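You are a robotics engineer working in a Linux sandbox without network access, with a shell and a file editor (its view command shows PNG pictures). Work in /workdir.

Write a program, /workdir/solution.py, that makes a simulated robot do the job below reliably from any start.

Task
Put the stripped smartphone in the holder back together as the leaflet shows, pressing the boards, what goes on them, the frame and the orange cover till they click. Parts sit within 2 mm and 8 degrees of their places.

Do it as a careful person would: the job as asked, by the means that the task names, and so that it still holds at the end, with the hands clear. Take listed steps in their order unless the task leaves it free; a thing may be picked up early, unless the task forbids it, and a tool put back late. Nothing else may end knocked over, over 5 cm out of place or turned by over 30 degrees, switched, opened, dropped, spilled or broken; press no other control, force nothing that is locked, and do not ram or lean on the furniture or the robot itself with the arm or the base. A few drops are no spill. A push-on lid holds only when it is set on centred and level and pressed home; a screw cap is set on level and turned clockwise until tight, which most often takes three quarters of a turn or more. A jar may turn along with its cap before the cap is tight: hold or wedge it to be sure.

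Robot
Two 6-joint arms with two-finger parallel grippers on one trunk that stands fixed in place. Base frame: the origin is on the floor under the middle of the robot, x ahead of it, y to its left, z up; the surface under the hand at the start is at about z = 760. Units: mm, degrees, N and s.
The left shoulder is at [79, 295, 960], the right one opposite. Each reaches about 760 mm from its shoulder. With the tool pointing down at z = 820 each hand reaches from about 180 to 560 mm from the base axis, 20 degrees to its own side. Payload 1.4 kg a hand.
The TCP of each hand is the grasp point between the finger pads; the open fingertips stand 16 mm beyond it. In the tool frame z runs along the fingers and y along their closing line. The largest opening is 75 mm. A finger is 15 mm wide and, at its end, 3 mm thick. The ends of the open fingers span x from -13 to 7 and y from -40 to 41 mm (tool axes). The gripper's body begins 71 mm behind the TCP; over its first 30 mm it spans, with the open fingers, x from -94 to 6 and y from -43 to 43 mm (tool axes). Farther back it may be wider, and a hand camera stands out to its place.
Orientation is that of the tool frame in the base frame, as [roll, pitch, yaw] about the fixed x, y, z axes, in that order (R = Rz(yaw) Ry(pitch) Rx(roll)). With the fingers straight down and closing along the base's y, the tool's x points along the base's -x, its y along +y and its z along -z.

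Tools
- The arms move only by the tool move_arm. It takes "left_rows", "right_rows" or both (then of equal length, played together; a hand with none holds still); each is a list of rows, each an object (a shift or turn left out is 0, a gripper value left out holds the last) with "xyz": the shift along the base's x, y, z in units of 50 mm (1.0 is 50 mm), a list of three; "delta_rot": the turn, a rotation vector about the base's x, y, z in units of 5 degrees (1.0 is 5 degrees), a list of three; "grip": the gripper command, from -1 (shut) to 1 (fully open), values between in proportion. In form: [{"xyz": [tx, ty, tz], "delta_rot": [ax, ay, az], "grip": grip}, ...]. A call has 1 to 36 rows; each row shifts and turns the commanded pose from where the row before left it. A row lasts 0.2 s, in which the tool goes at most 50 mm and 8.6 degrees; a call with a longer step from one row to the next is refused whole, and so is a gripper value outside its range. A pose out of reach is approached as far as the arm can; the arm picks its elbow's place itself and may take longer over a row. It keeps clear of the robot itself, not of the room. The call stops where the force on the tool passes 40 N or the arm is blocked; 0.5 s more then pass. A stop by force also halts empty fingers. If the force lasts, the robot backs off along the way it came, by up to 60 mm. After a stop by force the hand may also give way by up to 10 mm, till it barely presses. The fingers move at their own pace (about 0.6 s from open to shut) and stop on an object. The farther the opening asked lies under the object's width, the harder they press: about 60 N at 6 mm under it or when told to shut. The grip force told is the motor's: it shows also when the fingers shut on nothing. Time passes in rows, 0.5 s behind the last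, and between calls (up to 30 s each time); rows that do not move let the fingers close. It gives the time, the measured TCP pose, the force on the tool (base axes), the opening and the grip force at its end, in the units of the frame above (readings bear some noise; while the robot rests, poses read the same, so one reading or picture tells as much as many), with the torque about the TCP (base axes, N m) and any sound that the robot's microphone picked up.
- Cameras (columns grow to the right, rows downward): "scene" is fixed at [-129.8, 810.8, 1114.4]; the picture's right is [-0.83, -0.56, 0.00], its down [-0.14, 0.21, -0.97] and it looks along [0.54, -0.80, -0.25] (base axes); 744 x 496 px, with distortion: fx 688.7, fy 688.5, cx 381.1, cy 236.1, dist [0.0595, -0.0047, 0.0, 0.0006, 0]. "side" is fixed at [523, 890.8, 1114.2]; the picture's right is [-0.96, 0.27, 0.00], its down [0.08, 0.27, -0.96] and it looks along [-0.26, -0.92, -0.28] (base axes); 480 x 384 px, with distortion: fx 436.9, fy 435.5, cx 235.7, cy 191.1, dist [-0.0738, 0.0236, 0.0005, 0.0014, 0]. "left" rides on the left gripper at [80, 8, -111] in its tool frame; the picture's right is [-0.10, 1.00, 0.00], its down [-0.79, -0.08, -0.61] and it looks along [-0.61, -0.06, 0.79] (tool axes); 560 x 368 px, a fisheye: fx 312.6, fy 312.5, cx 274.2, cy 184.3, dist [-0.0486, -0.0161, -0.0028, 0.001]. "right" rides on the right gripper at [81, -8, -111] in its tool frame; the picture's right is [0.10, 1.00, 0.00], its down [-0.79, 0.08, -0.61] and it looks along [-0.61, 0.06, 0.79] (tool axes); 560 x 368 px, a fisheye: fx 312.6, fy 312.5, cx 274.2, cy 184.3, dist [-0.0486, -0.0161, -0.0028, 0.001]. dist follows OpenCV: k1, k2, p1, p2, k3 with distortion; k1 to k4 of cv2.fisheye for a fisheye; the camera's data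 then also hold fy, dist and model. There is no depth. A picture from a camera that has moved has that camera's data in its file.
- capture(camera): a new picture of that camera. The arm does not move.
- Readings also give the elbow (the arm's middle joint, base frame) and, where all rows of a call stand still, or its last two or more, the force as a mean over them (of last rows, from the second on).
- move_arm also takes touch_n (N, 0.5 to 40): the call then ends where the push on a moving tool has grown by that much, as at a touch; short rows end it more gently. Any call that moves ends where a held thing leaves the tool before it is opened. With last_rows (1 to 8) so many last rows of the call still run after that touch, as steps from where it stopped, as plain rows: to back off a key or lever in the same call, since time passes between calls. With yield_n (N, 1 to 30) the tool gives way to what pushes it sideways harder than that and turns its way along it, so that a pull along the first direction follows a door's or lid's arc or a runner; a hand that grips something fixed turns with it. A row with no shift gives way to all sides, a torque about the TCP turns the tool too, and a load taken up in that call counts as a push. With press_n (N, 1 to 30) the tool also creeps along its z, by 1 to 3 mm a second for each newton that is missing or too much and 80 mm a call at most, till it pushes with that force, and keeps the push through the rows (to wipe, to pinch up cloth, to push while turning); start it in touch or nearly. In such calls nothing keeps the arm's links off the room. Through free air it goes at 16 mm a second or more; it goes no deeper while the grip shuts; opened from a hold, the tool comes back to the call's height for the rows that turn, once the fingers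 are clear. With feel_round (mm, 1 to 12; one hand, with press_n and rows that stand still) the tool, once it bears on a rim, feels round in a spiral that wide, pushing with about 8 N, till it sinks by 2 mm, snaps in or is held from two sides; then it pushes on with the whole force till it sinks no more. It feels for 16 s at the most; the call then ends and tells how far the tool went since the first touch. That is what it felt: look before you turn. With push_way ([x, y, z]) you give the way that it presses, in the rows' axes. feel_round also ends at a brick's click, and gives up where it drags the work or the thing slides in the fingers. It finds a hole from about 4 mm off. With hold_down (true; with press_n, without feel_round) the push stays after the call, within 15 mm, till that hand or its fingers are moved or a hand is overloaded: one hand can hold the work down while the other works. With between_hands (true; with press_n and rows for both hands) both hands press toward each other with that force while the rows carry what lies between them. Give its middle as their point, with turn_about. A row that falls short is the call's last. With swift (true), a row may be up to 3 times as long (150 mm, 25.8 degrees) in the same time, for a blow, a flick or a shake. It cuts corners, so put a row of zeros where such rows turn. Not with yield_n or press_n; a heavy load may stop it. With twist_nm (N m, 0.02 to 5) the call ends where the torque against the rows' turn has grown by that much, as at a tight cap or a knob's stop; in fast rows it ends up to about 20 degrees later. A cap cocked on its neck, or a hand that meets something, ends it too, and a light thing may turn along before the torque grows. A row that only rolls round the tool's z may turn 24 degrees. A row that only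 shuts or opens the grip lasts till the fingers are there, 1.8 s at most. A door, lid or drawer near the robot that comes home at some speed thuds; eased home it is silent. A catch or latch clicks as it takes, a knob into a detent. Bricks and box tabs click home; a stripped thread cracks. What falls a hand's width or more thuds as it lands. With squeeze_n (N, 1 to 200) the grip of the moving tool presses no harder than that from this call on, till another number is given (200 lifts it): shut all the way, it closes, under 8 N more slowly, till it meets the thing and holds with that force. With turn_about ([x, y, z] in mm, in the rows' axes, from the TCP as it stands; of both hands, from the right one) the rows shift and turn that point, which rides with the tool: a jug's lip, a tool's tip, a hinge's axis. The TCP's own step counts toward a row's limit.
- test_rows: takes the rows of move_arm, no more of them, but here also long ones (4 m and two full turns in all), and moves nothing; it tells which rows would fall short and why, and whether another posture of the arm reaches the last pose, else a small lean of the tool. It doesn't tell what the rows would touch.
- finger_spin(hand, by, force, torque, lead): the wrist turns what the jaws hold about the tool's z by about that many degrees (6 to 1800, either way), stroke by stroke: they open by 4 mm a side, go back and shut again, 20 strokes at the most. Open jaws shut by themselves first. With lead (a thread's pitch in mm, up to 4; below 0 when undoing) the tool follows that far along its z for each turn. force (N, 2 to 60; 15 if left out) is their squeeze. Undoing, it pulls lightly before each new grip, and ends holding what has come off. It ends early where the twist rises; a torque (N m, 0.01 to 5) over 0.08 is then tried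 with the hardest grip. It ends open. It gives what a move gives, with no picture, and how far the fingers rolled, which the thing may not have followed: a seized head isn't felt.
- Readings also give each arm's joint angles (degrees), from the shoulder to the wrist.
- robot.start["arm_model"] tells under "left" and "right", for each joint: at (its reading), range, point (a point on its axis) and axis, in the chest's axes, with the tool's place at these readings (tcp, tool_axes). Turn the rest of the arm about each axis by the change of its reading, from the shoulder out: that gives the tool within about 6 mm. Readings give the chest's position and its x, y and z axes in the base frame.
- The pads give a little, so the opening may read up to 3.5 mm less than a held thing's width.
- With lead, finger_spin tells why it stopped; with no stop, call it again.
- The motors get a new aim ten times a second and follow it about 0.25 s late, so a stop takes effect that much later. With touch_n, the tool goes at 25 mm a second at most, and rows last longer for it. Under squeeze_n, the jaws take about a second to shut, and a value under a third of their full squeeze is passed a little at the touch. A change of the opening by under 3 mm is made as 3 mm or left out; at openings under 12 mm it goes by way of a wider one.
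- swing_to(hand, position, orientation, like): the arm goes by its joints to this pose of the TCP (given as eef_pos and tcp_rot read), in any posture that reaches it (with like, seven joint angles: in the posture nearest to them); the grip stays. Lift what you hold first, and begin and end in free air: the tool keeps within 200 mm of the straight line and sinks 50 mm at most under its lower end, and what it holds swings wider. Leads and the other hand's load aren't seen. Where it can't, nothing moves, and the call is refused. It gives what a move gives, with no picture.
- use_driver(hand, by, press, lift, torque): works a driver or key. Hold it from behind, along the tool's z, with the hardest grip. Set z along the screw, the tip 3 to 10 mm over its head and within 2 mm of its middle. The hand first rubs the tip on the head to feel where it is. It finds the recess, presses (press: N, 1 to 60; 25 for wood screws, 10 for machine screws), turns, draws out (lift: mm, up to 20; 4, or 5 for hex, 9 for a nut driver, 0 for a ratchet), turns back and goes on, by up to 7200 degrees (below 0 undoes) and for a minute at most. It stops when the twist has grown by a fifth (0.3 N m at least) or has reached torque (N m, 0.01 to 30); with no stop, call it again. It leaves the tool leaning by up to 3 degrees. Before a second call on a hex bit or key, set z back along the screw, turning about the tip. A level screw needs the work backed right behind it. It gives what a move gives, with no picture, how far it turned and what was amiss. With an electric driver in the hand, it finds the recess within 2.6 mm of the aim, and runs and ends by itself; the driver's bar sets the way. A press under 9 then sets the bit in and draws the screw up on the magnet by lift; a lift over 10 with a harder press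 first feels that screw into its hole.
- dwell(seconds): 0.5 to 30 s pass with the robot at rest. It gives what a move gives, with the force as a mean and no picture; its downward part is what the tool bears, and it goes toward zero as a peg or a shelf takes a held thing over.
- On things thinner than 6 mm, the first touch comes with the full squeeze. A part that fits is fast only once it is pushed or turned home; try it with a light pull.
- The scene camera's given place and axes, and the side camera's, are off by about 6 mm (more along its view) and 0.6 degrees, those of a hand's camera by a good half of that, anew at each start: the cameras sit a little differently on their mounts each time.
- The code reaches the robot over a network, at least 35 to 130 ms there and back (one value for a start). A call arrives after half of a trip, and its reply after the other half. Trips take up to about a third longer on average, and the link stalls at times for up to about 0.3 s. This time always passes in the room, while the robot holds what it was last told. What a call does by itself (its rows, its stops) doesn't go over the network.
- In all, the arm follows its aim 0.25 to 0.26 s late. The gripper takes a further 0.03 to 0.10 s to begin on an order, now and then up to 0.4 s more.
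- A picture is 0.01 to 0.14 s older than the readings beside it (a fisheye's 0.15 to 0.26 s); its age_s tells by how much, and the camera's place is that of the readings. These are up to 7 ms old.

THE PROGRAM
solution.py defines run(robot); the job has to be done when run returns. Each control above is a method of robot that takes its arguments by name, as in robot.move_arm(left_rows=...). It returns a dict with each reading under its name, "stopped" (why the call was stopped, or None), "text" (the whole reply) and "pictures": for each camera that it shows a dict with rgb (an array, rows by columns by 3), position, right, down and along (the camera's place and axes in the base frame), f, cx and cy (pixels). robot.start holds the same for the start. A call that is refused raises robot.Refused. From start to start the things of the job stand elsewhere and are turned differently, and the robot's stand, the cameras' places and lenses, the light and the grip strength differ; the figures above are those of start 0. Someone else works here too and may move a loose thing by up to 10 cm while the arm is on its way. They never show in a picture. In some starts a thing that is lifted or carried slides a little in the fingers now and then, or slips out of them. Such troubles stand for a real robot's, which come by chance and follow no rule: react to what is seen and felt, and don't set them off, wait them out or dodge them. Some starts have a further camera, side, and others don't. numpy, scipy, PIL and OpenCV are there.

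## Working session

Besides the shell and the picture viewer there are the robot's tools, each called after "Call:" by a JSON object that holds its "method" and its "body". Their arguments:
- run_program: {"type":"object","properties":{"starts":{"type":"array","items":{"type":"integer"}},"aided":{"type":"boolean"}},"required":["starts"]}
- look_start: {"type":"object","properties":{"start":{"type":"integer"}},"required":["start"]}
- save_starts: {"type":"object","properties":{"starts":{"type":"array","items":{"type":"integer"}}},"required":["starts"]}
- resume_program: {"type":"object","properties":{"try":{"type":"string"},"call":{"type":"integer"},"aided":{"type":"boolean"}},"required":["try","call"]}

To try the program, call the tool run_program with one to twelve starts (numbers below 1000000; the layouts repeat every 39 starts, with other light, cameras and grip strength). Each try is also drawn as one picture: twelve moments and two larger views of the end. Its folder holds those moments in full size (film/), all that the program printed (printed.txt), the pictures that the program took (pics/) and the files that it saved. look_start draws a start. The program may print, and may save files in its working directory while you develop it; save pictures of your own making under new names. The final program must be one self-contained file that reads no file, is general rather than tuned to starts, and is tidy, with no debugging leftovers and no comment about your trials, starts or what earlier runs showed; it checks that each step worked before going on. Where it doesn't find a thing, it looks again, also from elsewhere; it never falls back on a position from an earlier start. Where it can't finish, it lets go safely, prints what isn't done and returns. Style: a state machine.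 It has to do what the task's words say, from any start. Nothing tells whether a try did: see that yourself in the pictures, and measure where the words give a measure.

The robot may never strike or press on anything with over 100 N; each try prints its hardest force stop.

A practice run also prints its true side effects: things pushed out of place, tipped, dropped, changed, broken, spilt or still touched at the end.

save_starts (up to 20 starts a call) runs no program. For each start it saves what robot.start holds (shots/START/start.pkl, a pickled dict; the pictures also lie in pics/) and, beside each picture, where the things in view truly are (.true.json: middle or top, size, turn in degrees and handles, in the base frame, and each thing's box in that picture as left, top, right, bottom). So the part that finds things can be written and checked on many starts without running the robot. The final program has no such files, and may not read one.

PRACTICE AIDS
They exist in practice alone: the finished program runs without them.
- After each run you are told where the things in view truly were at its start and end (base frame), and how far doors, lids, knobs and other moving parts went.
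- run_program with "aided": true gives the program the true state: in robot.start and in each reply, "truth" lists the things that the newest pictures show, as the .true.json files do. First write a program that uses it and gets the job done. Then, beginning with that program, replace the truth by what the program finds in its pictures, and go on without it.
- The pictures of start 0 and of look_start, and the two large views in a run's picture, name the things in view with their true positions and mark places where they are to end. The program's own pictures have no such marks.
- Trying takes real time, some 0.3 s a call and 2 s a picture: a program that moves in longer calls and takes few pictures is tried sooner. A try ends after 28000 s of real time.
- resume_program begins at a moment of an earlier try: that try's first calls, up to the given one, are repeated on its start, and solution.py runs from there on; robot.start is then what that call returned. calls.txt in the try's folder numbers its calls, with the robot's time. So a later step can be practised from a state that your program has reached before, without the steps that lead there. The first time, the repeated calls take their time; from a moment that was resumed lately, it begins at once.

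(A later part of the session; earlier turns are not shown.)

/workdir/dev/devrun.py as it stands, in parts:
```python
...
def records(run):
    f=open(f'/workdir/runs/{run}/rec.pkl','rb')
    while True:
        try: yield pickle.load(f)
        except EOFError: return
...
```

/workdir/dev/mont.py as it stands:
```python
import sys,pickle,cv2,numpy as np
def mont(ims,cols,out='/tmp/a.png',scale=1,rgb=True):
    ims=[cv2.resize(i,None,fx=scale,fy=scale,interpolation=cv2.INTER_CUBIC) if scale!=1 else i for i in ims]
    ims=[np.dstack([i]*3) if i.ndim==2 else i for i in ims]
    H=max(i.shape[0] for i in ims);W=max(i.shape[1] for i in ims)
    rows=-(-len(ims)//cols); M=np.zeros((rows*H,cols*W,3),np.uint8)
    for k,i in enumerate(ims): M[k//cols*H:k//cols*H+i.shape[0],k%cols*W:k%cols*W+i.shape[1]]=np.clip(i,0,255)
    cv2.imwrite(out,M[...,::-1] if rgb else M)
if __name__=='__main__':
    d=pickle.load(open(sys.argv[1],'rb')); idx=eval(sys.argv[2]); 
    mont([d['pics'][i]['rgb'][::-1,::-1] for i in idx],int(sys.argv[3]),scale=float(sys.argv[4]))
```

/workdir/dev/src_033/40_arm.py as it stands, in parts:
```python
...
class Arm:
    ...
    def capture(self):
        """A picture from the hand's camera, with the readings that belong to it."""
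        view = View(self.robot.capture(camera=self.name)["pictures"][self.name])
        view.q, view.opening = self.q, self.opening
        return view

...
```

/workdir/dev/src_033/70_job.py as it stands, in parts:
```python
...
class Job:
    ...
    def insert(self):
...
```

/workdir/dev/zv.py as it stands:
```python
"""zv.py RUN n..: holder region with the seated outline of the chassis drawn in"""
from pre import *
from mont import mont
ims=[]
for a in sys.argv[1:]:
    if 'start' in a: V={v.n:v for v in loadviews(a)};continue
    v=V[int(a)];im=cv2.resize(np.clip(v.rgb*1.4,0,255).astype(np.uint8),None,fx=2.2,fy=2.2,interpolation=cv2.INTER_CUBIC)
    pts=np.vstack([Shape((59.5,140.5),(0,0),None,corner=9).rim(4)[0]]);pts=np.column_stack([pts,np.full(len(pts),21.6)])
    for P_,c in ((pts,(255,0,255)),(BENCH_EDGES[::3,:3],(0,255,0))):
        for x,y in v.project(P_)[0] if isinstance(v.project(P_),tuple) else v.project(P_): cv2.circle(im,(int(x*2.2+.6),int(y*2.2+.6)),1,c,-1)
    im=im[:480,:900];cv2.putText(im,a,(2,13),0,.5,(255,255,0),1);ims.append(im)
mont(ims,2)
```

View /tmp/a.png

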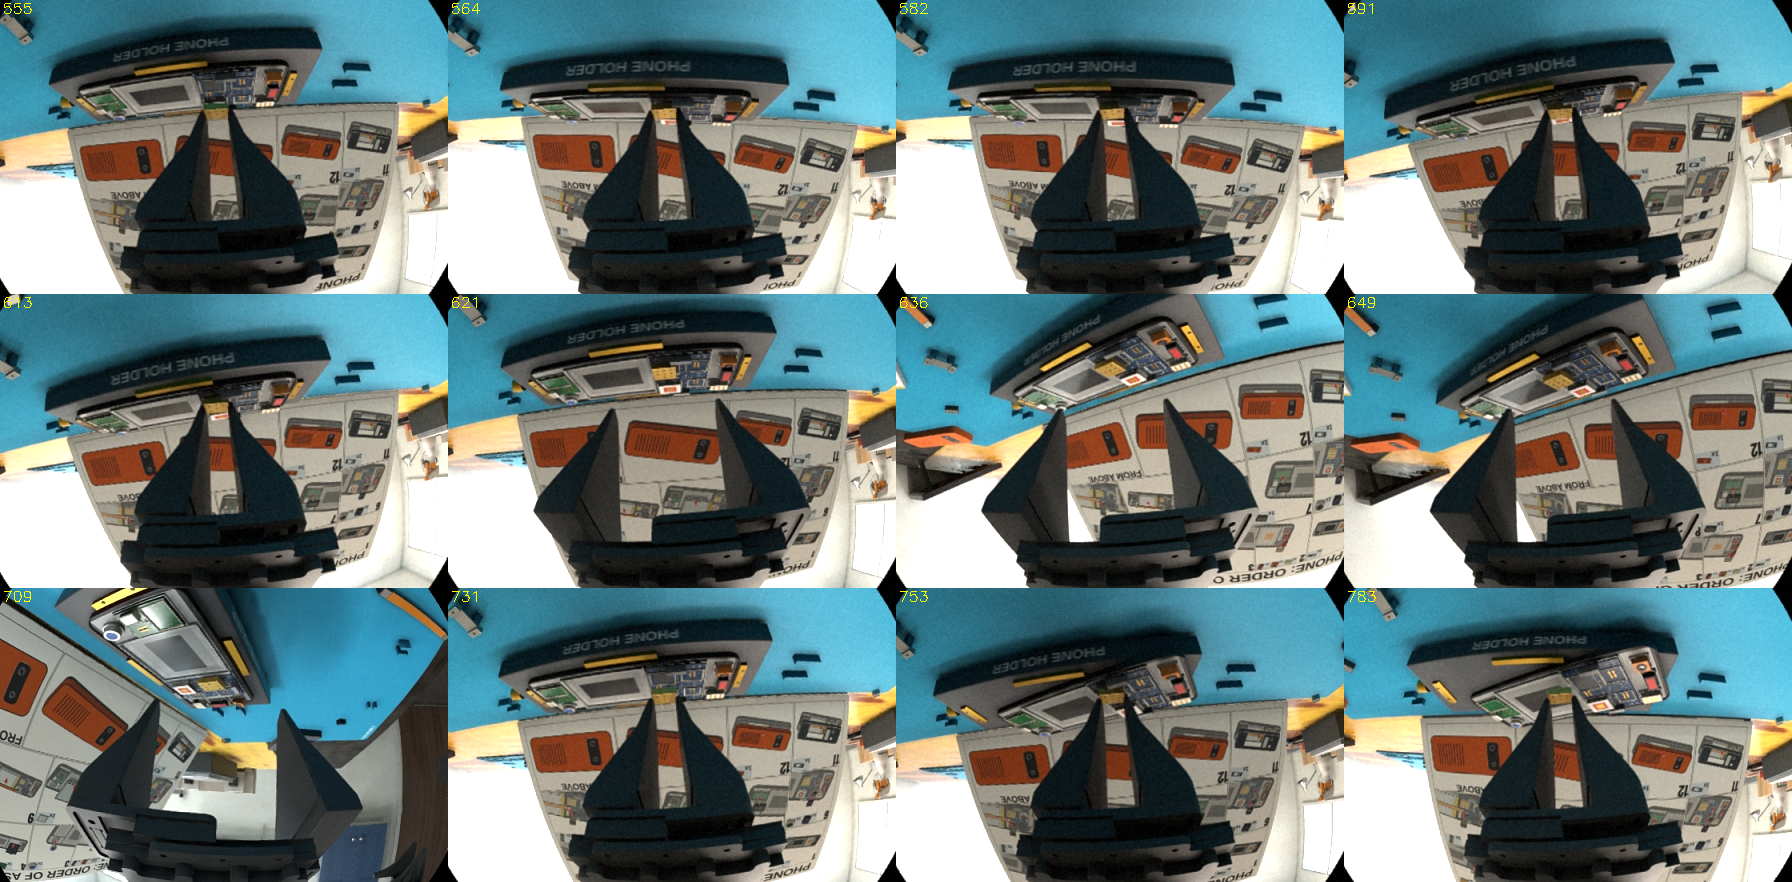

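```bash
cd /workdir/dev; cat src/30_view.py
```

```text
# ---------------------------------------------------------------- pictures

MAT_SHADE, TABLE_SHADE, WOOD_SHADE = np.float32([[0.36, 0.92, 1.09], [0.28, 0.24, 0.21], [1.35, 1.0, 0.33]])
BENCH_SPREAD, TINT_CELL = np.float32([[0.14, 0.045, 0.03], [0.08, 0.022, 0.017]])


def tint(shades):
    """Colours as brightness (log), red over green, and green over blue."""
    red, green, blue = np.moveaxis(shades, -1, 0)
    whole = red + green + blue + 0.2
    return np.stack([np.log(whole), (red - green) / whole, (green - blue) / whole], -1)


def likeness(change, spread):
    """From 0 to 1: how little a difference of tints is."""
    change = change / spread
    return (1 + np.einsum("...i,...i", change, change) / 10) ** -3


def average(image, weight, reach, otherwise):
    """The weighted mean round each pixel, and how much weight there is."""
    both = np.dstack([image * weight[..., None], weight]).astype(np.float32)
    both = cv2.GaussianBlur(cv2.resize(both, None, fx=0.25, fy=0.25, interpolation=cv2.INTER_AREA), (0, 0), reach / 4)
    both = cv2.resize(both, weight.shape[::-1])
    return (both[..., :-1] + 0.02 * otherwise) / (both[..., -1:] + 0.02), both[..., -1:]


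@functools.cache
def fisheye_rays(shape, fx, fy, cx, cy, *dist):
    """The line of sight of each pixel."""
    v, u = np.indices(shape)
    flat = np.stack([(u - cx) / fx, (v - cy) / fy], -1)
    angles = np.linspace(0, 1.3, 200)
    angle = np.interp(np.linalg.norm(flat, axis=2), angles * np.polyval([*dist[::-1], 1], angles ** 2), angles)
    return np.float32(np.dstack([unit(flat) * np.sin(angle)[..., None], np.cos(angle)]))


class View:
    """A picture with its lens and its camera's pose."""

    def __init__(self, picture):
        self.rgb = picture["rgb"]
        self.focal = np.array([picture["f"], picture.get("fy", picture["f"])])
        self.centre = np.array([picture["cx"], picture["cy"]])
        self.dist = np.array(picture.get("dist", np.zeros(5)), float)
        self.fisheye = picture.get("model") == "fisheye"
        axes = np.array([picture["right"], picture["down"], picture["along"]]).T
        self.camera = pose(Rotation.from_matrix(axes).as_matrix(), picture["position"])
        self.free = np.zeros(self.rgb.shape[:2], bool)
        self.free[4:-4, 4:-4] = True
        self.q = self.opening = self.hand = self.target = None

    def ceiling(self):
        """The brightest colour that each pixel can show, with the mat as the standard of light."""
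        image, balance = self.rgb.astype(np.float32), np.ones(3, np.float32)
        mat = (blueness(image) > 0.9) & self.free
        if mat.sum() < 200:
            mat = self.free
        else:
            for channel, ratio in ((1, 2.3), (2, 1.19)):        # an overexposed mat is restored from its red
                shown = image[..., channel]
                image[..., channel] = np.where(shown > 247, np.maximum(shown, ratio * image[..., channel - 1]), shown)
            balance = (np.median(image[mat][:, 1] / image[mat][:, 2]) / 0.84) ** np.float32([-1, 0, 1])
        light = (image * balance)[..., 1:].mean(2, keepdims=True)
        return np.float32(255 * balance / (average(light, mat, 24, np.median(light[mat]))[0] + 1))

    def shades(self):
        return self.rgb * self.ceiling / 255

    def tints(self):
        return tint(self.shades)

    def bare(self):
        """The colours of the bench without the things on it, and how much the picture is like that (0 to 1)."""
        mat, fits = self.mat, []
        for colour, region in ((MAT_SHADE, mat), (TABLE_SHADE, ~mat), (WOOD_SHADE, ~mat & self.area(*WOOD_AREA))):
            colour = np.minimum(colour, self.ceiling)
            for slack in (2.2, 1.0):
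                weight = likeness(self.tints - tint(colour), slack * BENCH_SPREAD) ** 3 * (region & self.free & self.bench)
                colour, support = average(self.shades, weight, 14, colour)
            fits.append((colour, cv2.GaussianBlur(weight, (0, 0), 2) + support[..., 0]))
        (blue, _), (table, table_support), (wood, wood_support) = fits
        beyond = np.where((table_support > wood_support)[..., None], table, wood)
        blend = ((self.shades - beyond) * (blue - beyond)).sum(2) / ((blue - beyond) ** 2).sum(2)
        near = cv2.blur(np.float32(mat), (7, 7))
        colours = beyond + (blue - beyond) * np.clip(blend, near > 0.99, near > 0.01)[..., None]
        flank = (cv2.blur(np.float32(self.area(shift(z=TABLE_Z), MAT)), (5, 5)) > 0.01) | (near > 0.01)      # the mat's dark side
        plain = []
        for expected in (colours, 0.3 * blue + 0.1 * beyond):
            change = self.tints - tint(expected)
            change[..., 0] *= np.where(change[..., 0] < 0, np.where(near > 0.99, 0.45, 0.25), 1)      # it may lie in a shadow
            plain.append(likeness(change, BENCH_SPREAD * (1.6 if plain else 1)))
        return colours, np.maximum(plain[0], 0.5 * plain[1] * (flank & (near < 0.99)))

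    def usual(self):
        """How common each pixel's tint is on the holder and the phone."""
        cells = np.clip(np.rint((self.tints - (-1.6, -0.5, -0.4)) / TINT_CELL).astype(int), 0, 47)
        cells = np.ravel_multi_index(np.moveaxis(cells, -1, 0), (48,) * 3)
        counts = np.bincount(cells[self.free & self.area(*HOLDER_AREA)], minlength=48 ** 3).reshape((48,) * 3)
        return (78 / TINT_CELL.prod() / (counts.sum() + 1) * gaussian_filter(np.float32(counts), (3, 1, 1))).take(cells)

    def mat(self):
        return self.area(*MAT_AREA)

    def bench(self):
        """The pixels that show where parts may lie."""
        return self.area(*BENCH_AREA) & ~self.area(*LEAFLET_AREAS[0]) & ~self.area(*LEAFLET_AREAS[1])

    def area(self, plane, bounds):
        """The pixels of a hand's camera that show a rectangle in a plane."""
        camera = inverse(plane) @ self.camera
        x, y, z = np.moveaxis(fisheye_rays(self.free.shape, *self.focal, *self.centre, *self.dist) @ np.float32(camera[:3, :3].T), -1, 0)
        span = -camera[2, 3] / np.minimum(z, -1e-6)
        x, y = camera[0, 3] + span * x, camera[1, 3] + span * y
        return (span > 0) & (x > bounds[0]) & (x < bounds[1]) & (y > bounds[2]) & (y < bounds[3])

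    def behind(self, solids):
        """The pixels behind these small convex things."""
        mask = np.zeros(self.free.shape, np.uint8)
        for points in solids:
            if (unit(points - self.eye) @ self.camera[:3, 2]).max() > 0.3:
                cv2.fillConvexPoly(mask, cv2.convexHull(np.rint(self.pixels(points)).astype(np.int32)), 1)
        return mask > 0

    @property
    def eye(self):
        return self.camera[:3, 3]

    def lens(self, points):
        """Pixels of points in the camera's frame."""
        k, flat, depth = self.dist, points[..., :2], points[..., 2:]
        if self.fisheye:
            radius = np.linalg.norm(flat, axis=-1, keepdims=True) + 1e-9
            angle = np.minimum(np.arctan2(radius, depth), 1.3)
            a2 = angle * angle
            flat = flat * angle * (1 + a2 * (k[0] + a2 * (k[1] + a2 * (k[2] + a2 * k[3])))) / radius
        else:
            flat = np.clip(flat / np.maximum(depth, 1e-3), -1.2, 1.2)
            r2 = (flat * flat).sum(-1, keepdims=True)
            flat = flat * (1 + r2 * (k[0] + r2 * k[1]))
        return flat * self.focal + self.centre

    def pixels(self, points):
        return self.lens(apply(inverse(self.camera), points))

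    def shows(self, pixels, seen=None):
        rows, columns = self.free.shape
        u = np.clip(np.rint(pixels[..., 0]).astype(int), 0, columns - 1)
        v = np.clip(np.rint(pixels[..., 1]).astype(int), 0, rows - 1)
        return (self.free if seen is None else seen)[v, u]

    def colours(self, pixels, image=None):
        flat = pixels.astype(np.float32).reshape(-1, pixels.shape[-2], 2)
        image = self.rgb.astype(np.float32) if image is None else image
        parts = [cv2.remap(image, flat[i:i + 30000], None, cv2.INTER_LINEAR) for i in range(0, len(flat), 30000)]
        return np.concatenate(parts).reshape(*pixels.shape[:-1], -1)

    def plan(self, x, y, z):
        """Colours on a level grid (rows x, columns y), and where they are seen."""
        pixels = self.pixels(np.stack(np.broadcast_arrays(x[:, None], y[None], z), -1))
        return self.colours(pixels), self.shows(pixels)

    def hide_hand(self, mount, margin, cargo=()):
        """Leaves out what the fingers, and any convex things in them, cover."""
        hidden = np.zeros(self.free.shape, np.uint8)
        fingers = [finger_corners(self.opening, side) for side in (-1, 1)]
        for piece in [*(f[:12] for f in fingers), *(f[8:] for f in fingers), *cargo]:
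            corners = self.lens(apply(inverse(mount), piece))
            cv2.fillConvexPoly(hidden, cv2.convexHull(np.rint(16 * corners).astype(np.int32)), 1, shift=4)
        hidden = cv2.dilate(hidden, cv2.getStructuringElement(cv2.MORPH_ELLIPSE, (2 * margin + 1,) * 2))
        v, u = np.indices(hidden.shape)
        self.free = (hidden == 0) & (np.hypot(u - self.centre[0], v - self.centre[1]) < 0.9 * self.focal[0])
        self.free &= (v > 3) & (v < self.centre[1] + 0.3 * self.focal[1]) & (u > 3) & (u < u.max() - 3)


def find_edges(view, placed, edges, reach):
    """Looks across each visible model edge for the picture's edge.

    Returns its offsets (pixels), their strengths, and the offsets' slopes for a twist of the model.
    """
    to_camera = inverse(view.camera) @ placed
    sight = unit(inverse(to_camera)[:3, 3] - edges[:, :3])
    edges = edges[((sight * edges[:, 12:15]).sum(1) > 0.03) | ((sight * edges[:, 15:18]).sum(1) > 0.03)]
    points = apply(to_camera, edges[:, :3])
    pixels = view.lens(points)
    seen = view.shows(pixels)
    edges, points, pixels = edges[seen], points[seen], pixels[seen]
    if not len(edges):
        return np.zeros(0), np.zeros(0), np.zeros((0, 6))
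    slopes = np.stack([view.lens(points + 0.01 * axis) - pixels for axis in to_camera[:3, :3].T], 1) / 0.01
    along = unit((slopes * edges[:, 3:6, None]).sum(1))
    across = np.stack([-along[:, 1], along[:, 0]], 1)
    across *= np.where(((slopes * edges[:, 6:9, None]).sum(1) * across).sum(1) < 0, -1, 1)[:, None]
    steps = np.arange(-reach - 1, reach + 1.01, 0.5)
    grid = (pixels[:, None, None] + steps[:, None, None] * across[:, None, None]
            + np.array([-1.0, 0, 1])[:, None] * along[:, None, None]).astype(np.float32)
    profile = cv2.remap(view.rgb.astype(np.float32), grid.reshape(len(edges), -1, 2), None, cv2.INTER_CUBIC)
    profile = profile.reshape(len(edges), len(steps), 3, 3).mean(2)
    change, steps = profile[:, 2:] - profile[:, :-2], steps[1:-1]
    size = np.linalg.norm(change, axis=2) + 1e-6
    expected = np.maximum((change * edges[:, None, 9:12]).sum(2), 0) ** 2 / size
    response = np.where(edges[:, 9:12].any(1)[:, None], expected, size)
    before, middle, after = response[:, :-2], response[:, 1:-1], response[:, 2:]
    merit = np.where((middle >= before) & (middle >= after), middle, 0) * np.exp(-0.5 * (steps[1:-1] / reach) ** 2)
    best = np.arange(len(edges)), merit.argmax(1)
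    a, b, c = before[best], middle[best], after[best]
    offsets = steps[1:-1][best[1]] + 0.25 * np.clip((a - c) / (a - 2 * b + c - 1e-9), -1, 1)
    slopes = (slopes * across[:, None]).sum(2)
    return offsets, np.where(merit[best] > 0, b, 0), np.hstack([slopes, np.cross(edges[:, :3], slopes)])


@dataclass
class Fit:
    pose: np.ndarray
    information: np.ndarray
    matched: float      # how many sample points lie on an edge of the picture
    share: float        # and what part of the visible ones that is
    resemblance: float = 0.0


def fit_edges(sights, start, information, reaches, expected=None):
    """The pose at which edge models lie best on their pictures; sights are (view, edges) pairs."""
    expected = start if expected is None else expected
    placed, total, matched, count = start, information, 0.0, 0
    for reach in reaches:
        offsets, strengths, slopes = map(np.concatenate, zip(*(
            find_edges(view, placed, edges, reach) for view, edges in sights)))
        trust = strengths ** 2 / (strengths ** 2 + 6.0 ** 2)
        strayed, twist = to_twist(inverse(expected) @ placed), np.zeros(6)
        for width in (0.8, 0.6, 0.4, 0.3, 0.3):
            weights = 4 * trust / (1 + ((offsets - slopes @ twist) / max(width * reach, 0.5)) ** 2) ** 2
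            total = (slopes * weights[:, None]).T @ slopes + information
            twist = np.linalg.solve(total, slopes.T @ (weights * offsets) - information @ strayed)
        placed = placed @ from_twist(twist)
        matched, count = (trust * (np.abs(offsets - slopes @ twist) < 0.7)).sum(), len(offsets)
    return Fit(placed, total, matched, matched / max(count, 1))


def blueness(colours):
    """From 0 to 1: how much a colour is the mat's."""
    red, green, blue = np.moveaxis(colours, -1, 0)
    cool = (np.minimum(green, blue) - red) / (np.maximum(green, blue) + 25)
    even = green / (blue + 1)
    return np.clip((cool - 0.14) / 0.14, 0, 1) * np.clip((even - 0.58) / 0.1, 0, 1) * np.clip((1.25 - even) / 0.15, 0, 1)


def find_mat(views):
    """The mat frame in the base frame, roughly, from pictures whose cameras are in the base frame."""
    cell, best = 5.0, (0.0, None)
    x, y = np.arange(-100, 1100, cell), np.arange(-800, 800, cell)
    votes = np.zeros((len(x), len(y)), np.float32)
    for view in views:
        colours, seen = view.plan(x, y, MAT_HEIGHT)
        blue = blueness(colours)
        votes += seen * (blue - 0.5 * (1 - blue) * (colours[..., 0] > 1.3 * colours[..., 2] + 10) - 0.1)
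    u, v = np.meshgrid(np.arange(-50, 51) * cell, np.arange(-80, 81) * cell, indexing="ij")
    for bearing in range(-12, 13, 2):
        local = apply(turn("z", -bearing), np.stack([u, v, 0 * u], -1))
        depth = np.minimum.reduce([local[..., 0] - MAT[0], MAT[1] - local[..., 0],
                                   local[..., 1] - MAT[2], MAT[3] - local[..., 1]])
        pattern = (np.clip(depth / cell, -1, 1) * (depth > -40)).astype(np.float32)
        scores = cv2.matchTemplate(votes, pattern, cv2.TM_CCORR) / (pattern > 0).sum()
        i, j = np.unravel_index(scores.argmax(), scores.shape)
        if scores[i, j] > best[0]:
            best = scores[i, j], shift(x[i + 50], y[j + 80], MAT_HEIGHT) @ turn("z", bearing)
    return best[1] if best[0] > 0.25 else None


def find_bench(view):
    """Guesses at the bench's pose in a view whose camera pose may be far off."""
    cell = 2.0
    x, y = np.arange(-260, 150, cell), np.arange(-400, 400, cell)
    u, v = np.meshgrid(x[20:-20], y[20:-20], indexing="ij")
    low, low_seen = view.plan(x, y, 0.0)
    high, high_seen = view.plan(x, y, JAW_Z)
    blue = (blueness(low) - 0.5) * low_seen
    yellow = np.clip(5 * (high[..., 1] - high[..., 2]) / (high.sum(-1) + 30), 0, 1) * high_seen
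    guesses = []
    for bearing in (-6, -3, 0, 3, 6):
        a, b, _ = np.moveaxis(apply(turn("z", -bearing), np.stack([u, v, 0 * u], -1)), -1, 0)
        depth = np.minimum.reduce([a - MAT[0], MAT[1] - a, b - MAT[2], MAT[3] - b])
        jaws = sum(((a > x0 - 1) & (a < x1 + 1) & (b > y0) & (b < y1)) for x0, x1, y0, y1 in JAWS).astype(np.float32)
        patterns = ((blue, np.clip(depth / 6, -1, 1) * (np.abs(depth) < 25)),
                    (yellow, 12 * (cv2.GaussianBlur(jaws, (0, 0), 1) - cv2.GaussianBlur(jaws, (0, 0), 3))))
        scores = [cv2.matchTemplate(image.astype(np.float32), pattern.astype(np.float32), cv2.TM_CCORR)
                  for image, pattern in patterns]
        for score in (scores[0] + scores[1], scores[1]):
            i, j = np.unravel_index(score.argmax(), score.shape)
            guesses.append(shift((i - 20) * cell, (j - 20) * cell) @ turn("z", bearing))
    return guesses
```

```bash
cd /workdir/dev; sed -i 's/v.project(P_)\[0\] if isinstance(v.project(P_),tuple) else v.project(P_)/v.pixels(P_)/' zv.py; python zv.py 033_start225 615 623 629 641 648 663; cat src/35_find.py | head -150
```

```text
# ---------------------------------------------------------------- finding parts

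def over_mat(points):
    """How far points lie within the mat's outline (negative outside)."""
    x, y = points[..., 0], points[..., 1]
    return np.minimum(np.minimum(x - MAT[0], MAT[1] - x), np.minimum(y - MAT[2], MAT[3] - y))


def over_holder(point, margin=0.0):
    return bool(np.all(np.abs(point[:2]) < np.array(HOLDER[:2]) + margin))


class Drawing:
    """How a part at a pose looks from a place; project gives the pixels of points."""

    def __init__(self, part, placed, eye, project, margin):
        pixels = project(apply(placed, part.points))
        self.corner = np.floor(pixels.min(0)).astype(int) - margin
        self.size = np.ceil(pixels.max(0)).astype(int) + margin + 1 - self.corner
        self.fine = 3 if self.size.max() < 80 else 1
        pixels = np.rint(16 * ((pixels - self.corner + 0.5) * self.fine - 0.5)).astype(np.int32)
        self.faces = np.zeros(self.size[::-1] * self.fine, np.uint8)      # the face at each spot, counted from one
        sights = apply(inverse(placed), eye) - part.points[part.starts[:-1]]
        for face in np.flatnonzero((sights * part.normals).sum(1) > 0):
            cv2.fillPoly(self.faces, [pixels[part.starts[face]:part.starts[face + 1]]],
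                         int(face) + 1 if part.paints[face] else 0, shift=4)

    def painted(self, values, blur):
        """The picture of a row of values for each face, blurred like a camera's."""
        image = np.vstack([0 * values[0], values]).astype(np.float32)[self.faces]
        return cv2.GaussianBlur(cv2.resize(image, self.size, interpolation=cv2.INTER_AREA), (0, 0), blur)


class Backdrop(enum.Enum):
    """What a part is seen against."""
    BENCH, PHONE, ANYTHING = range(3)


def compare(view, seen, part, placed, shifts, backdrop=Backdrop.BENCH):
    """The evidence in a view for a part at a pose moved by each of these shifts, and how much of it is seen.

    It is the mean log odds of its pixels against their showing the backdrop; without one, their mean likeness.
    On the bench, pixels close round it that don't look like the bench speak against it.
    """
    middle, on_bench = apply(placed, part.middle), backdrop is Backdrop.BENCH
    centre = view.pixels(middle + np.pad(shifts, ((1, 0), (0, 3 - shifts.shape[1]))))
    scale = view.focal[0] / np.linalg.norm(middle - view.eye)
    drawing = Drawing(part, placed, view.eye, view.pixels, round(3 * scale) + 2)
    columns, rows = (start + np.arange(size) for start, size in zip(drawing.corner, drawing.size))
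    bare, plain = view.bare if on_bench else (np.full_like(view.shades, 0.7), None)
    ground, ceiling, mat = (layer.take(rows, 0, mode="clip").take(columns, 1, mode="clip") for layer in (bare, view.ceiling, view.mat))
    lit = np.clip((part.normals @ placed[2, :3] - 0.15) / 0.7, 0, 1)[:, None]
    shine = part.looks[:, 3:]
    aside = 0.19 - 0.12 * shine + (0.13 + 0.14 * shine) * cv2.mean(ground)[:3]      # the light on upright faces
    doubt = lit * (0.13 + 0.12 * shine) + (1 - lit) * 0.35 + 0.6 * lit * (1 - lit)
    image = drawing.painted(np.hstack([part.looks[:, :3] * (lit + (1 - lit) * aside), 0 * lit + 1, doubt]), 0.9)
    if over_mat(apply(placed, part.corners)).max() < 1 and over_mat(middle + unit(view.eye - middle)) > over_mat(middle):
        image *= ~mat[..., None]      # it lies behind the mat's edge
    share = image[..., 3:4]
    expected = tint(np.minimum(image[..., :3] + (1 - share) * ground, ceiling))
    slope = cv2.magnitude(*(cv2.Sobel(expected, -1, *way, ksize=1) for way in ((1, 0), (0, 1))))
    spread = cv2.magnitude((image[..., 4:] + 0.15 * (1 - share)) * np.float32([1, 0.2, 0.14]), 0.3 * slope)
    stride = 1 + int(math.sqrt(share.sum() / 250))
    chosen = (rows[:, None] % stride == 0) & (columns % stride == 0)
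    inner = chosen & (share[..., 0] > (0.4 if on_bench else 0.8))
    offsets = np.rint(centre[1:] - centre[0]).astype(int)

    def spots(where):
        v, u = np.nonzero(where)
        return np.ravel_multi_index((rows[v] + offsets[:, 1:], columns[u] + offsets[:, :1]), seen.shape, "clip")

    at = spots(inner)
    change, spread = view.tints.reshape(-1, 3).take(at, 0) - expected[inner], spread[inner]
    shown, count, clutter = seen.take(at), max(inner.sum(), 1), 0
    if backdrop is Backdrop.PHONE:      # the hand shades the phone, and the phone shines
        spread = spread * np.float32([1.5, 1, 1])
        like = 0.45 * np.log(0.1 + likeness(change, spread) / spread.prod(1) / (150 + view.usual.take(at)))
    elif on_bench:
        like = 0.45 * np.log(0.1 + likeness(change, spread) / spread.prod(1) / (150 + 3000 * plain.take(at)))
        outside = cv2.distanceTransform(np.uint8(share < 0.3), cv2.DIST_L2, 3)
        about = spots(chosen & (outside > 1.5) & (outside < 1.5 + 2.5 * scale))
        clutter = (1.0 if part.small else 0.4) * (seen.take(about) * np.maximum(1 - 3 * plain.take(about), 0)).sum(1)
    else:
        like = likeness(change, spread)
    return ((shown * like).sum(1) - clutter) / count, shown.sum(1) / count


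class Chart:
    """The whole bench from straight above, pieced together from many views."""

    CELL, ORIGIN, HEIGHT = 2.0, np.array([-226.0, -380.0]), 4.0

    def __init__(self, sights):
        x, y = np.arange(self.ORIGIN[0], 104, self.CELL), np.arange(self.ORIGIN[1], -self.ORIGIN[1], self.CELL)
        grid = np.stack(np.broadcast_arrays(x[:, None], y[None], self.HEIGHT), -1)
        total, mixed = 1e-9, 0.0
        for view, seen in sights:
            pixels = view.pixels(grid)
            layers = view.colours(pixels, np.dstack([view.tints, view.ceiling, 1 - view.bare[1]]).astype(np.float32))
            weight = view.colours(pixels, np.float32(seen)) * (200 / np.linalg.norm(grid - view.eye, axis=2)[..., None]) ** 6
            total, mixed = total + weight, mixed + weight * layers
        self.seen = total[..., 0] > 0.002
        mixed = np.float32(mixed / total)
        self.tints, self.ceiling, self.strange = mixed[..., :3], mixed[..., 3:6], mixed[..., 6] * self.seen

    def peaks(self, scores, least, apart, count):
        """The cells with the highest scores."""
        scores, cells = scores.copy(), []
        while len(cells) < count and scores.max() > least:
            cells.append(np.unravel_index(scores.argmax(), scores.shape))
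            cv2.circle(scores, tuple(map(int, cells[-1][::-1])), round(apart / self.CELL), -1.0, -1)
        return cells

    def specks(self, count):
        """Where something small may lie."""
        smooth = cv2.GaussianBlur(self.strange, (0, 0), 4 / self.CELL)
        xx, xy, yy = (cv2.Sobel(smooth, -1, *order, ksize=3) for order in ((2, 0), (1, 1), (0, 2)))
        roundness = -(xx + yy) / 2 - 0.8 * np.hypot((xx - yy) / 2, xy)
        return [self.ORIGIN + self.CELL * np.array(cell) for cell in self.peaks(roundness, 0.035, 9, count)]

    def likely_lies(self, part):
        """Where a large part may lie, and at which bearings."""
        paints, scores = {paint for paint in part.paints if paint}, []
        likes = [likeness(self.tints - tint(np.minimum(paint.rgb, self.ceiling)), (0.3, 0.06, 0.045)) for paint in paints]
        layers = [np.float32(self.seen * (2 * like + self.strange - 1.5)) for like in likes] + [-0.5 * self.strange]
        bearings = np.arange(0, 360 / part.symmetry, 12)
        for bearing in bearings:
            drawing = Drawing(part, turn("z", bearing), 1e5 * UP, lambda points: points[:, 1::-1] / self.CELL, 4)
            masks = [drawing.painted(np.equal(part.paints, paint)[:, None], 0.3) for paint in paints]
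            outside = cv2.distanceTransform(np.uint8(sum(masks) < 0.3), cv2.DIST_L2, 3)
            score = sum(cv2.filter2D(layer, -1, mask, anchor=(-drawing.corner).tolist(), borderType=cv2.BORDER_CONSTANT)
                        for layer, mask in zip(layers, masks + [np.float32((outside > 1.5) & (outside < 3.5))]))
            scores.append(score / np.sum(masks))
        return [(self.ORIGIN + self.CELL * np.array(cell), bearings[np.argmax(scores, 0)[cell]])
                for cell in self.peaks(np.max(scores, 0), -0.3, 0.7 * part.radius, 3)]


def levels_at(part, place, reach):
    """The heights of what may bear a part near a place; None stands for leaning on the mat's edge."""
    depth = over_mat(np.asarray(place))
    return ([0.0] * int(depth > -reach) + [TABLE_Z] * int(depth < reach - min(part.half))
            + [None] * int(-part.radius - reach < depth < reach) + [STAND_Z] * int(part.on_stand and depth > 0))


def resting(part, facing, place, level):
    """The pose of a part with this rotation whose middle is over a place."""
    rotation, corners = facing[:3, :3], part.corners - part.middle
    if level is None:
```

View /tmp/a.png

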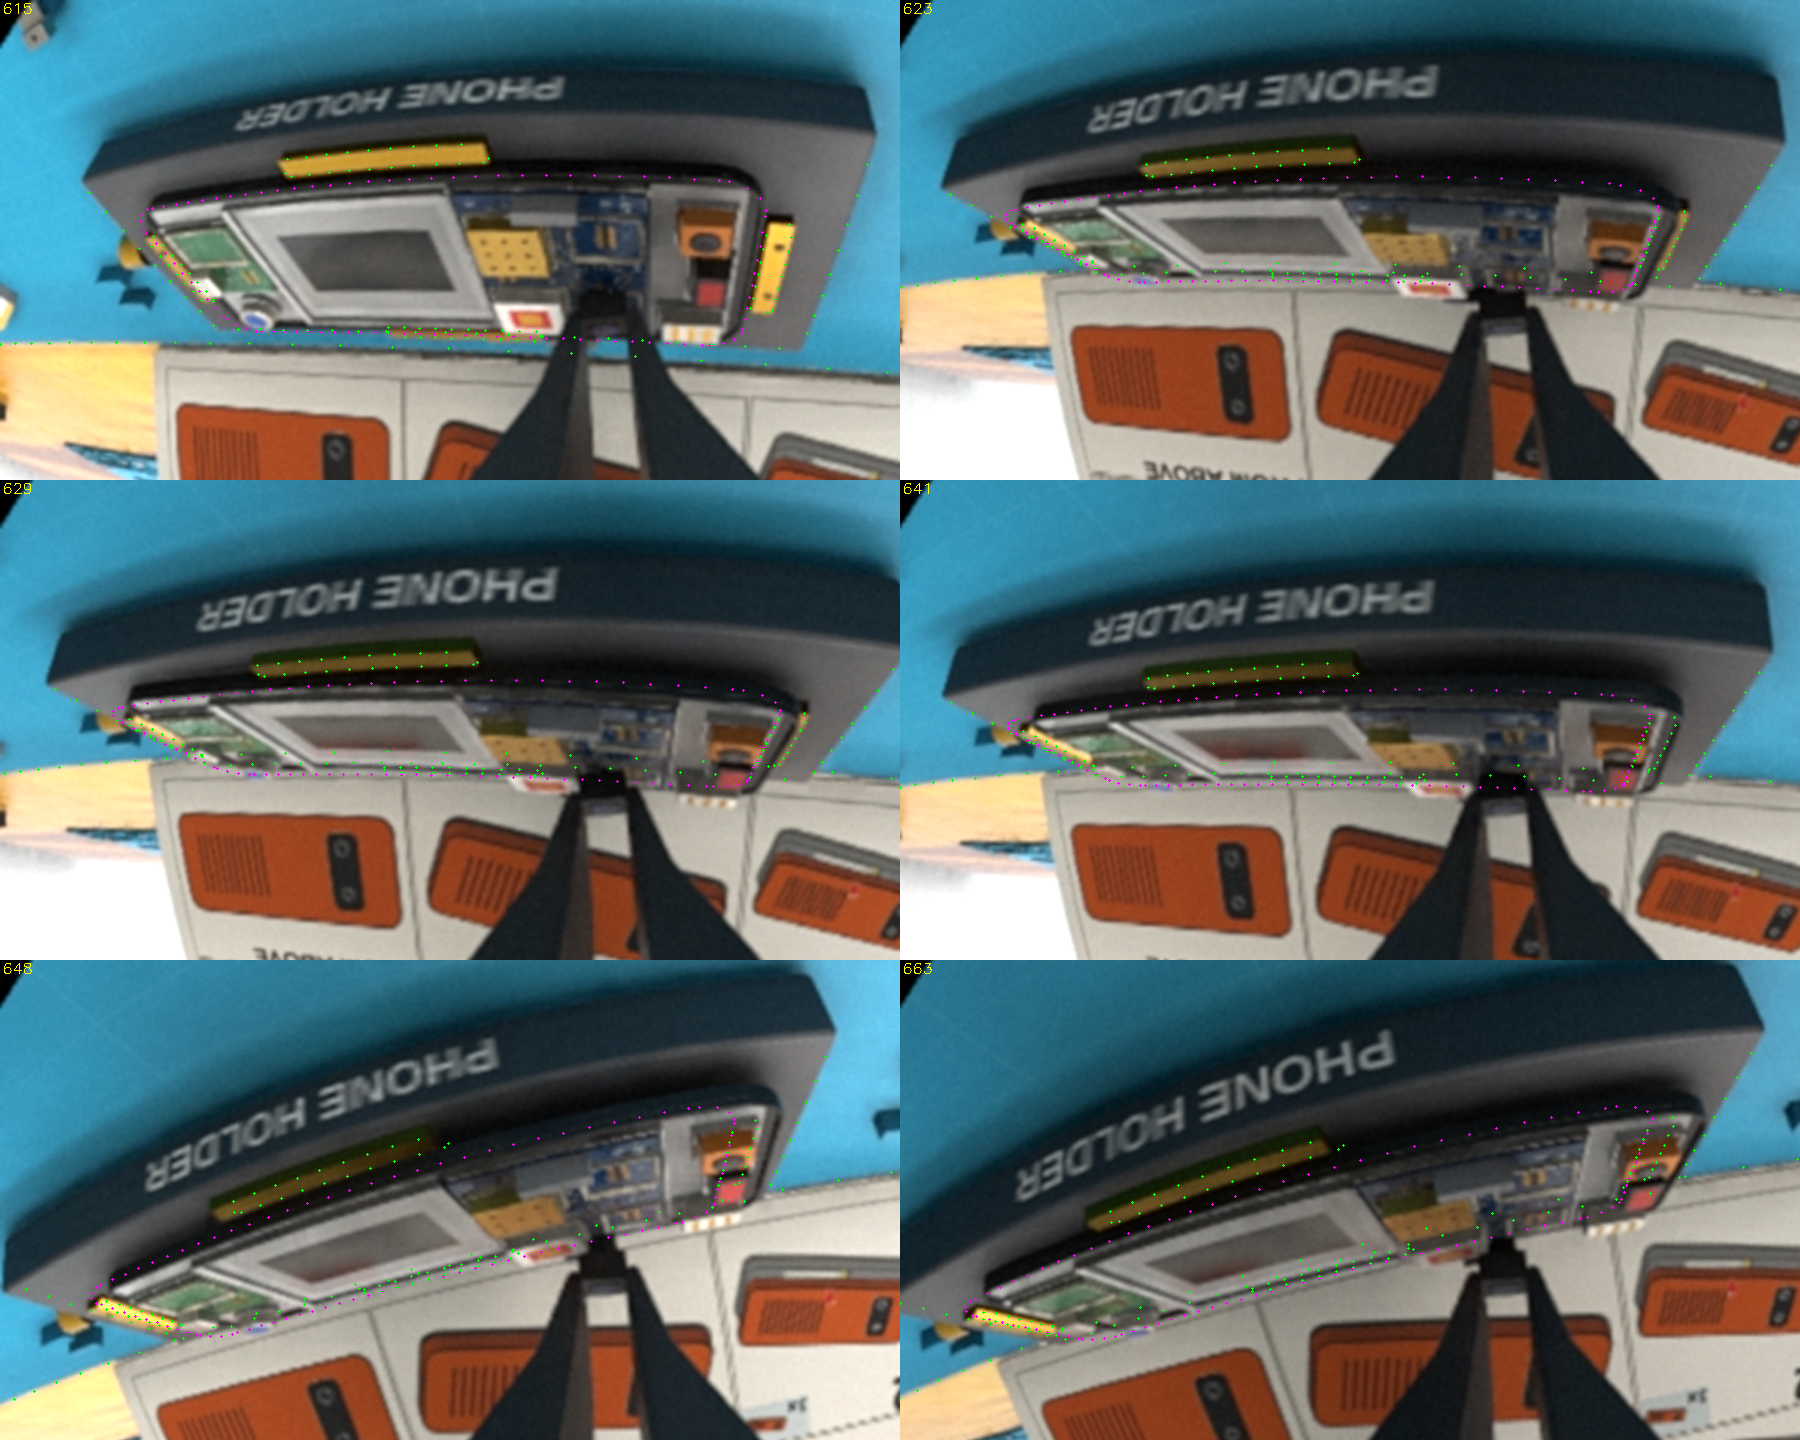

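```bash
cd /workdir/dev; cat devrun.py pre.py; sed -n 612,625p ../runs/033_start225/calls.txt | cut -c1-160; head -3 ../runs/033_start225/calls.txt | cut -c1-200
```

```text
"""dev harness: loads src/*.py into one namespace, records every call"""
import glob,pickle,os,time,sys,traceback
sys.path.insert(0,'/workdir/dev')
def load(d='/workdir/dev/src'):
    import types
    m=types.ModuleType('sol');sys.modules['sol']=m
    for f in sorted(glob.glob(d+'/*.py')): exec(compile(open(f).read(),f,'exec'),m.__dict__)
    return m
class Rec:
    def __init__(s,robot):
        s.robot=robot;s.start=robot.start;s.Refused=robot.Refused;s.n=0;s.f=open('rec.pkl','wb');s.put('start',{},robot.start);s.t=0;s.truth=robot.start.get('truth')
    def put(s,name,kw,r): pickle.dump((name,kw,r),s.f);s.f.flush()
    def __getattr__(s,name):
        def call(**kw):
            s.n+=1
            try: r=getattr(s.robot,name)(**kw)
            except s.Refused as e: s.put(name,kw,{'refused':str(e)}); raise
            s.t=r.get('t',s.t);s.put(name,kw,r)
            if r.get('truth'): s.truth=r['truth']
            return r
        return call
def records(run):
    f=open(f'/workdir/runs/{run}/rec.pkl','rb')
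    while True:
        try: yield pickle.load(f)
        except EOFError: return
def startno(): return int(os.getcwd().split('start')[-1].split('_')[0])
class Stub:
    def __init__(s,start): s.start={k:v for k,v in start.items()}
import sys; sys.path.insert(0,'/workdir/dev')
import devrun,pickle,time
from truth import truth
S=devrun.load(); globals().update({k:v for k,v in S.__dict__.items() if not k.startswith('__')})
np.set_printoptions(precision=2,suppress=True,linewidth=200)
_f={}
def P(*a):
    if 'log' not in _f: _f['log']=open('log.txt','w')
    print(*[round(x,2) if isinstance(x,float) else x for x in a],file=_f['log'],flush=True)
def tw(m): return to_twist(m)*[1,1,1,57.3,57.3,57.3]
OUT=[]
def flush(n=0):
    if 'v' not in _f: _f['v']=open('views2.pkl','wb')
    while len(OUT)>n: v=OUT.pop(0);pickle.dump({k:x for k,x in v.__dict__.items() if k not in('tints','fit','free','bare','shades','ceiling','mat','bench','usual')}|{'free':np.packbits(v.free),'share':v.fit.share,'matched':v.fit.matched},_f['v'])
    _f['v'].flush()
def keep(v,job):
    v.tag=(job.arm.name,job.part and job.part.name);v.n=getattr(v,'n',job.robot.n);v.held=job.held if job.arm.gripped else None;v.mount=job.arm.mount;OUT.append(v);flush(3)
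    if v.fit.share<.45: P('  (bench share',v.fit.share,v.fit.matched,'call',v.n,')')
S.log,S.keep,S.tw,S.time,S.DEV_CHECK=P,keep,tw,time,False
def loadviews(run):
    f=open(f'/workdir/runs/{run}/views2.pkl','rb');out=[]
    while True:
        try: d=pickle.load(f)
        except EOFError: return out
        v=View.__new__(View);v.__dict__.update({k:x for k,x in d.items() if k not in('mat','bench','bare')});v.free=np.unpackbits(v.free).reshape(v.rgb.shape[:2])>0;out.append(v)
612 843.9 s move_arm
613 845.1 s move_arm
614 846.7 s move_arm
615 846.8 s capture
616 847.8 s move_arm
617 848.9 s move_arm
618 849.9 s move_arm
619 850.9 s move_arm
620 852.5 s move_arm
621 853.9 s move_arm
622 855.9 s move_arm
623 856.0 s capture
624 857.8 s move_arm
625 859.0 s move_arm
1 3.8 s move_arm
2 5.8 s move_arm
3 9.4 s move_arm
```

```bash
cd /workdir; cat > dev/replay.py <<'E'
from pre import *
def go(robot,run,n0,n1):
    ims=[]
    for n,(name,kw,r) in enumerate(devrun.records(run)):
        if n>n1: break
        if n<n0 or name!='move_arm': continue
        a='left' if 'left_rows' in kw else 'right'
        q=robot.move_arm(**kw);print(n,q[a+'_eef_pos'],r[a+'_eef_pos'])
        time.sleep(.3);cv2.imwrite(f'r{n}.png',robot.capture(camera=a)['pictures'][a]['rgb'][...,::-1])
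E
cat > solution.py <<'E'
import sys; sys.path.insert(0,'/workdir/dev')
def run(robot):
    import replay; replay.go(robot,'033_start225',616,622)
E
```

```text
(no output)
```

Call:
{"method": "resume_program", "body": {"try": "033_start225", "call": 615}}

```text
start 225: the program ran to its end; ended at 861 s after 14 calls; force stops 0; side effects: ph wide is still touched; picture: runs/034_start225/film.png
truly, at the start (base frame, mm): earpiece middle [512.0, 275.0, 769.0], turned -111.0 degrees; selfie camera middle [645.0, 293.0, 769.0], turned -177.0 degrees; headphone module middle [484.0, 270.0, 769.0], turned 169.0 degrees; vibration motor middle [475.0, 35.0, 769.0], turned 45.0 degrees; slim battery middle [628.0, -168.0, 769.0], turned -154.0 degrees; logic board middle [625.0, 225.0, 776.0], turned -90.0 degrees; charging board middle [640.0, -45.0, 776.0], turned -90.0 degrees; main camera middle [431.0, 35.0, 769.0], turned -47.0 degrees; wide camera middle [603.0, -47.0, 769.0], turned -170.0 degrees; shield can middle [460.0, 225.0, 775.0], turned -90.0 degrees; sim reader middle [460.0, 105.0, 775.0], turned -90.0 degrees; loudspeaker middle [423.0, 86.0, 769.0], turned 53.0 degrees; link strip middle [446.0, 309.0, 766.0], turned -155.0 degrees; connector clip middle [513.0, 15.0, 775.0], turned -90.0 degrees; mid frame middle [561.0, 414.0, 771.0], turned 14.0 degrees; rear cover middle [489.0, -166.0, 771.0], turned -43.0 degrees
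truly, at the end (base frame, mm): earpiece middle [609.0, 152.0, 789.0], turned -91.0 degrees; selfie camera middle [593.0, 150.0, 788.0], turned 179.0 degrees; headphone module middle [627.0, 148.0, 788.0], turned 89.0 degrees; vibration motor middle [626.0, 35.0, 788.0], turned 67.0 degrees; slim battery middle [628.0, -168.0, 769.0], turned -154.0 degrees; logic board middle [610.0, 121.0, 788.0], turned -91.0 degrees; charging board middle [603.0, 37.0, 788.0], turned -91.0 degrees; main camera middle [431.0, 35.0, 769.0], turned -47.0 degrees; wide camera middle [625.0, 133.0, 800.0], turned -179.0 degrees; shield can middle [598.0, 113.0, 789.0], turned -90.0 degrees; sim reader middle [623.0, 113.0, 789.0], turned -89.0 degrees; loudspeaker middle [423.0, 86.0, 769.0], turned 53.0 degrees; link strip middle [445.0, 309.0, 766.0], turned -155.0 degrees; connector clip middle [513.0, 15.0, 775.0], turned -90.0 degrees; mid frame middle [561.0, 414.0, 771.0], turned 14.0 degrees; rear cover middle [489.0, -166.0, 771.0], turned -42.0 degrees
616 [614.2, 129.6, 810.3] [614.2, 129.6, 810.1]
617 [615.3, 130.5, 810.1] [615.5, 130.8, 810.3]
618 [615.8, 130.8, 810.1] [615.9, 131.1, 810.2]
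619 [620.6, 130.4, 811.5] [623.0, 130.4, 811.1]
620 [619.7, 130.5, 813.3] [618.9, 131.7, 812.7]
621 [620.8, 130.2, 820.8] [619.2, 131.9, 819.2]
622 [616.7, 131.1, 819.5] [615.5, 131.4, 817.4]
```

```bash
cd /workdir/dev; python - <<'E'
from pre import *
from mont import mont
ims=[]
for n in range(616,623):
    im=cv2.imread(f'../runs/034_start225/r{n}.png')[...,::-1]
    im=cv2.resize(np.clip(im[60:200,170:380]*1.6,0,255).astype(np.uint8),None,fx=3,fy=3,interpolation=cv2.INTER_CUBIC);cv2.putText(im,str(n),(2,13),0,.5,(255,255,0),1);ims.append(im)
mont(ims[:6],3)
E
```

```text
(no output)
```

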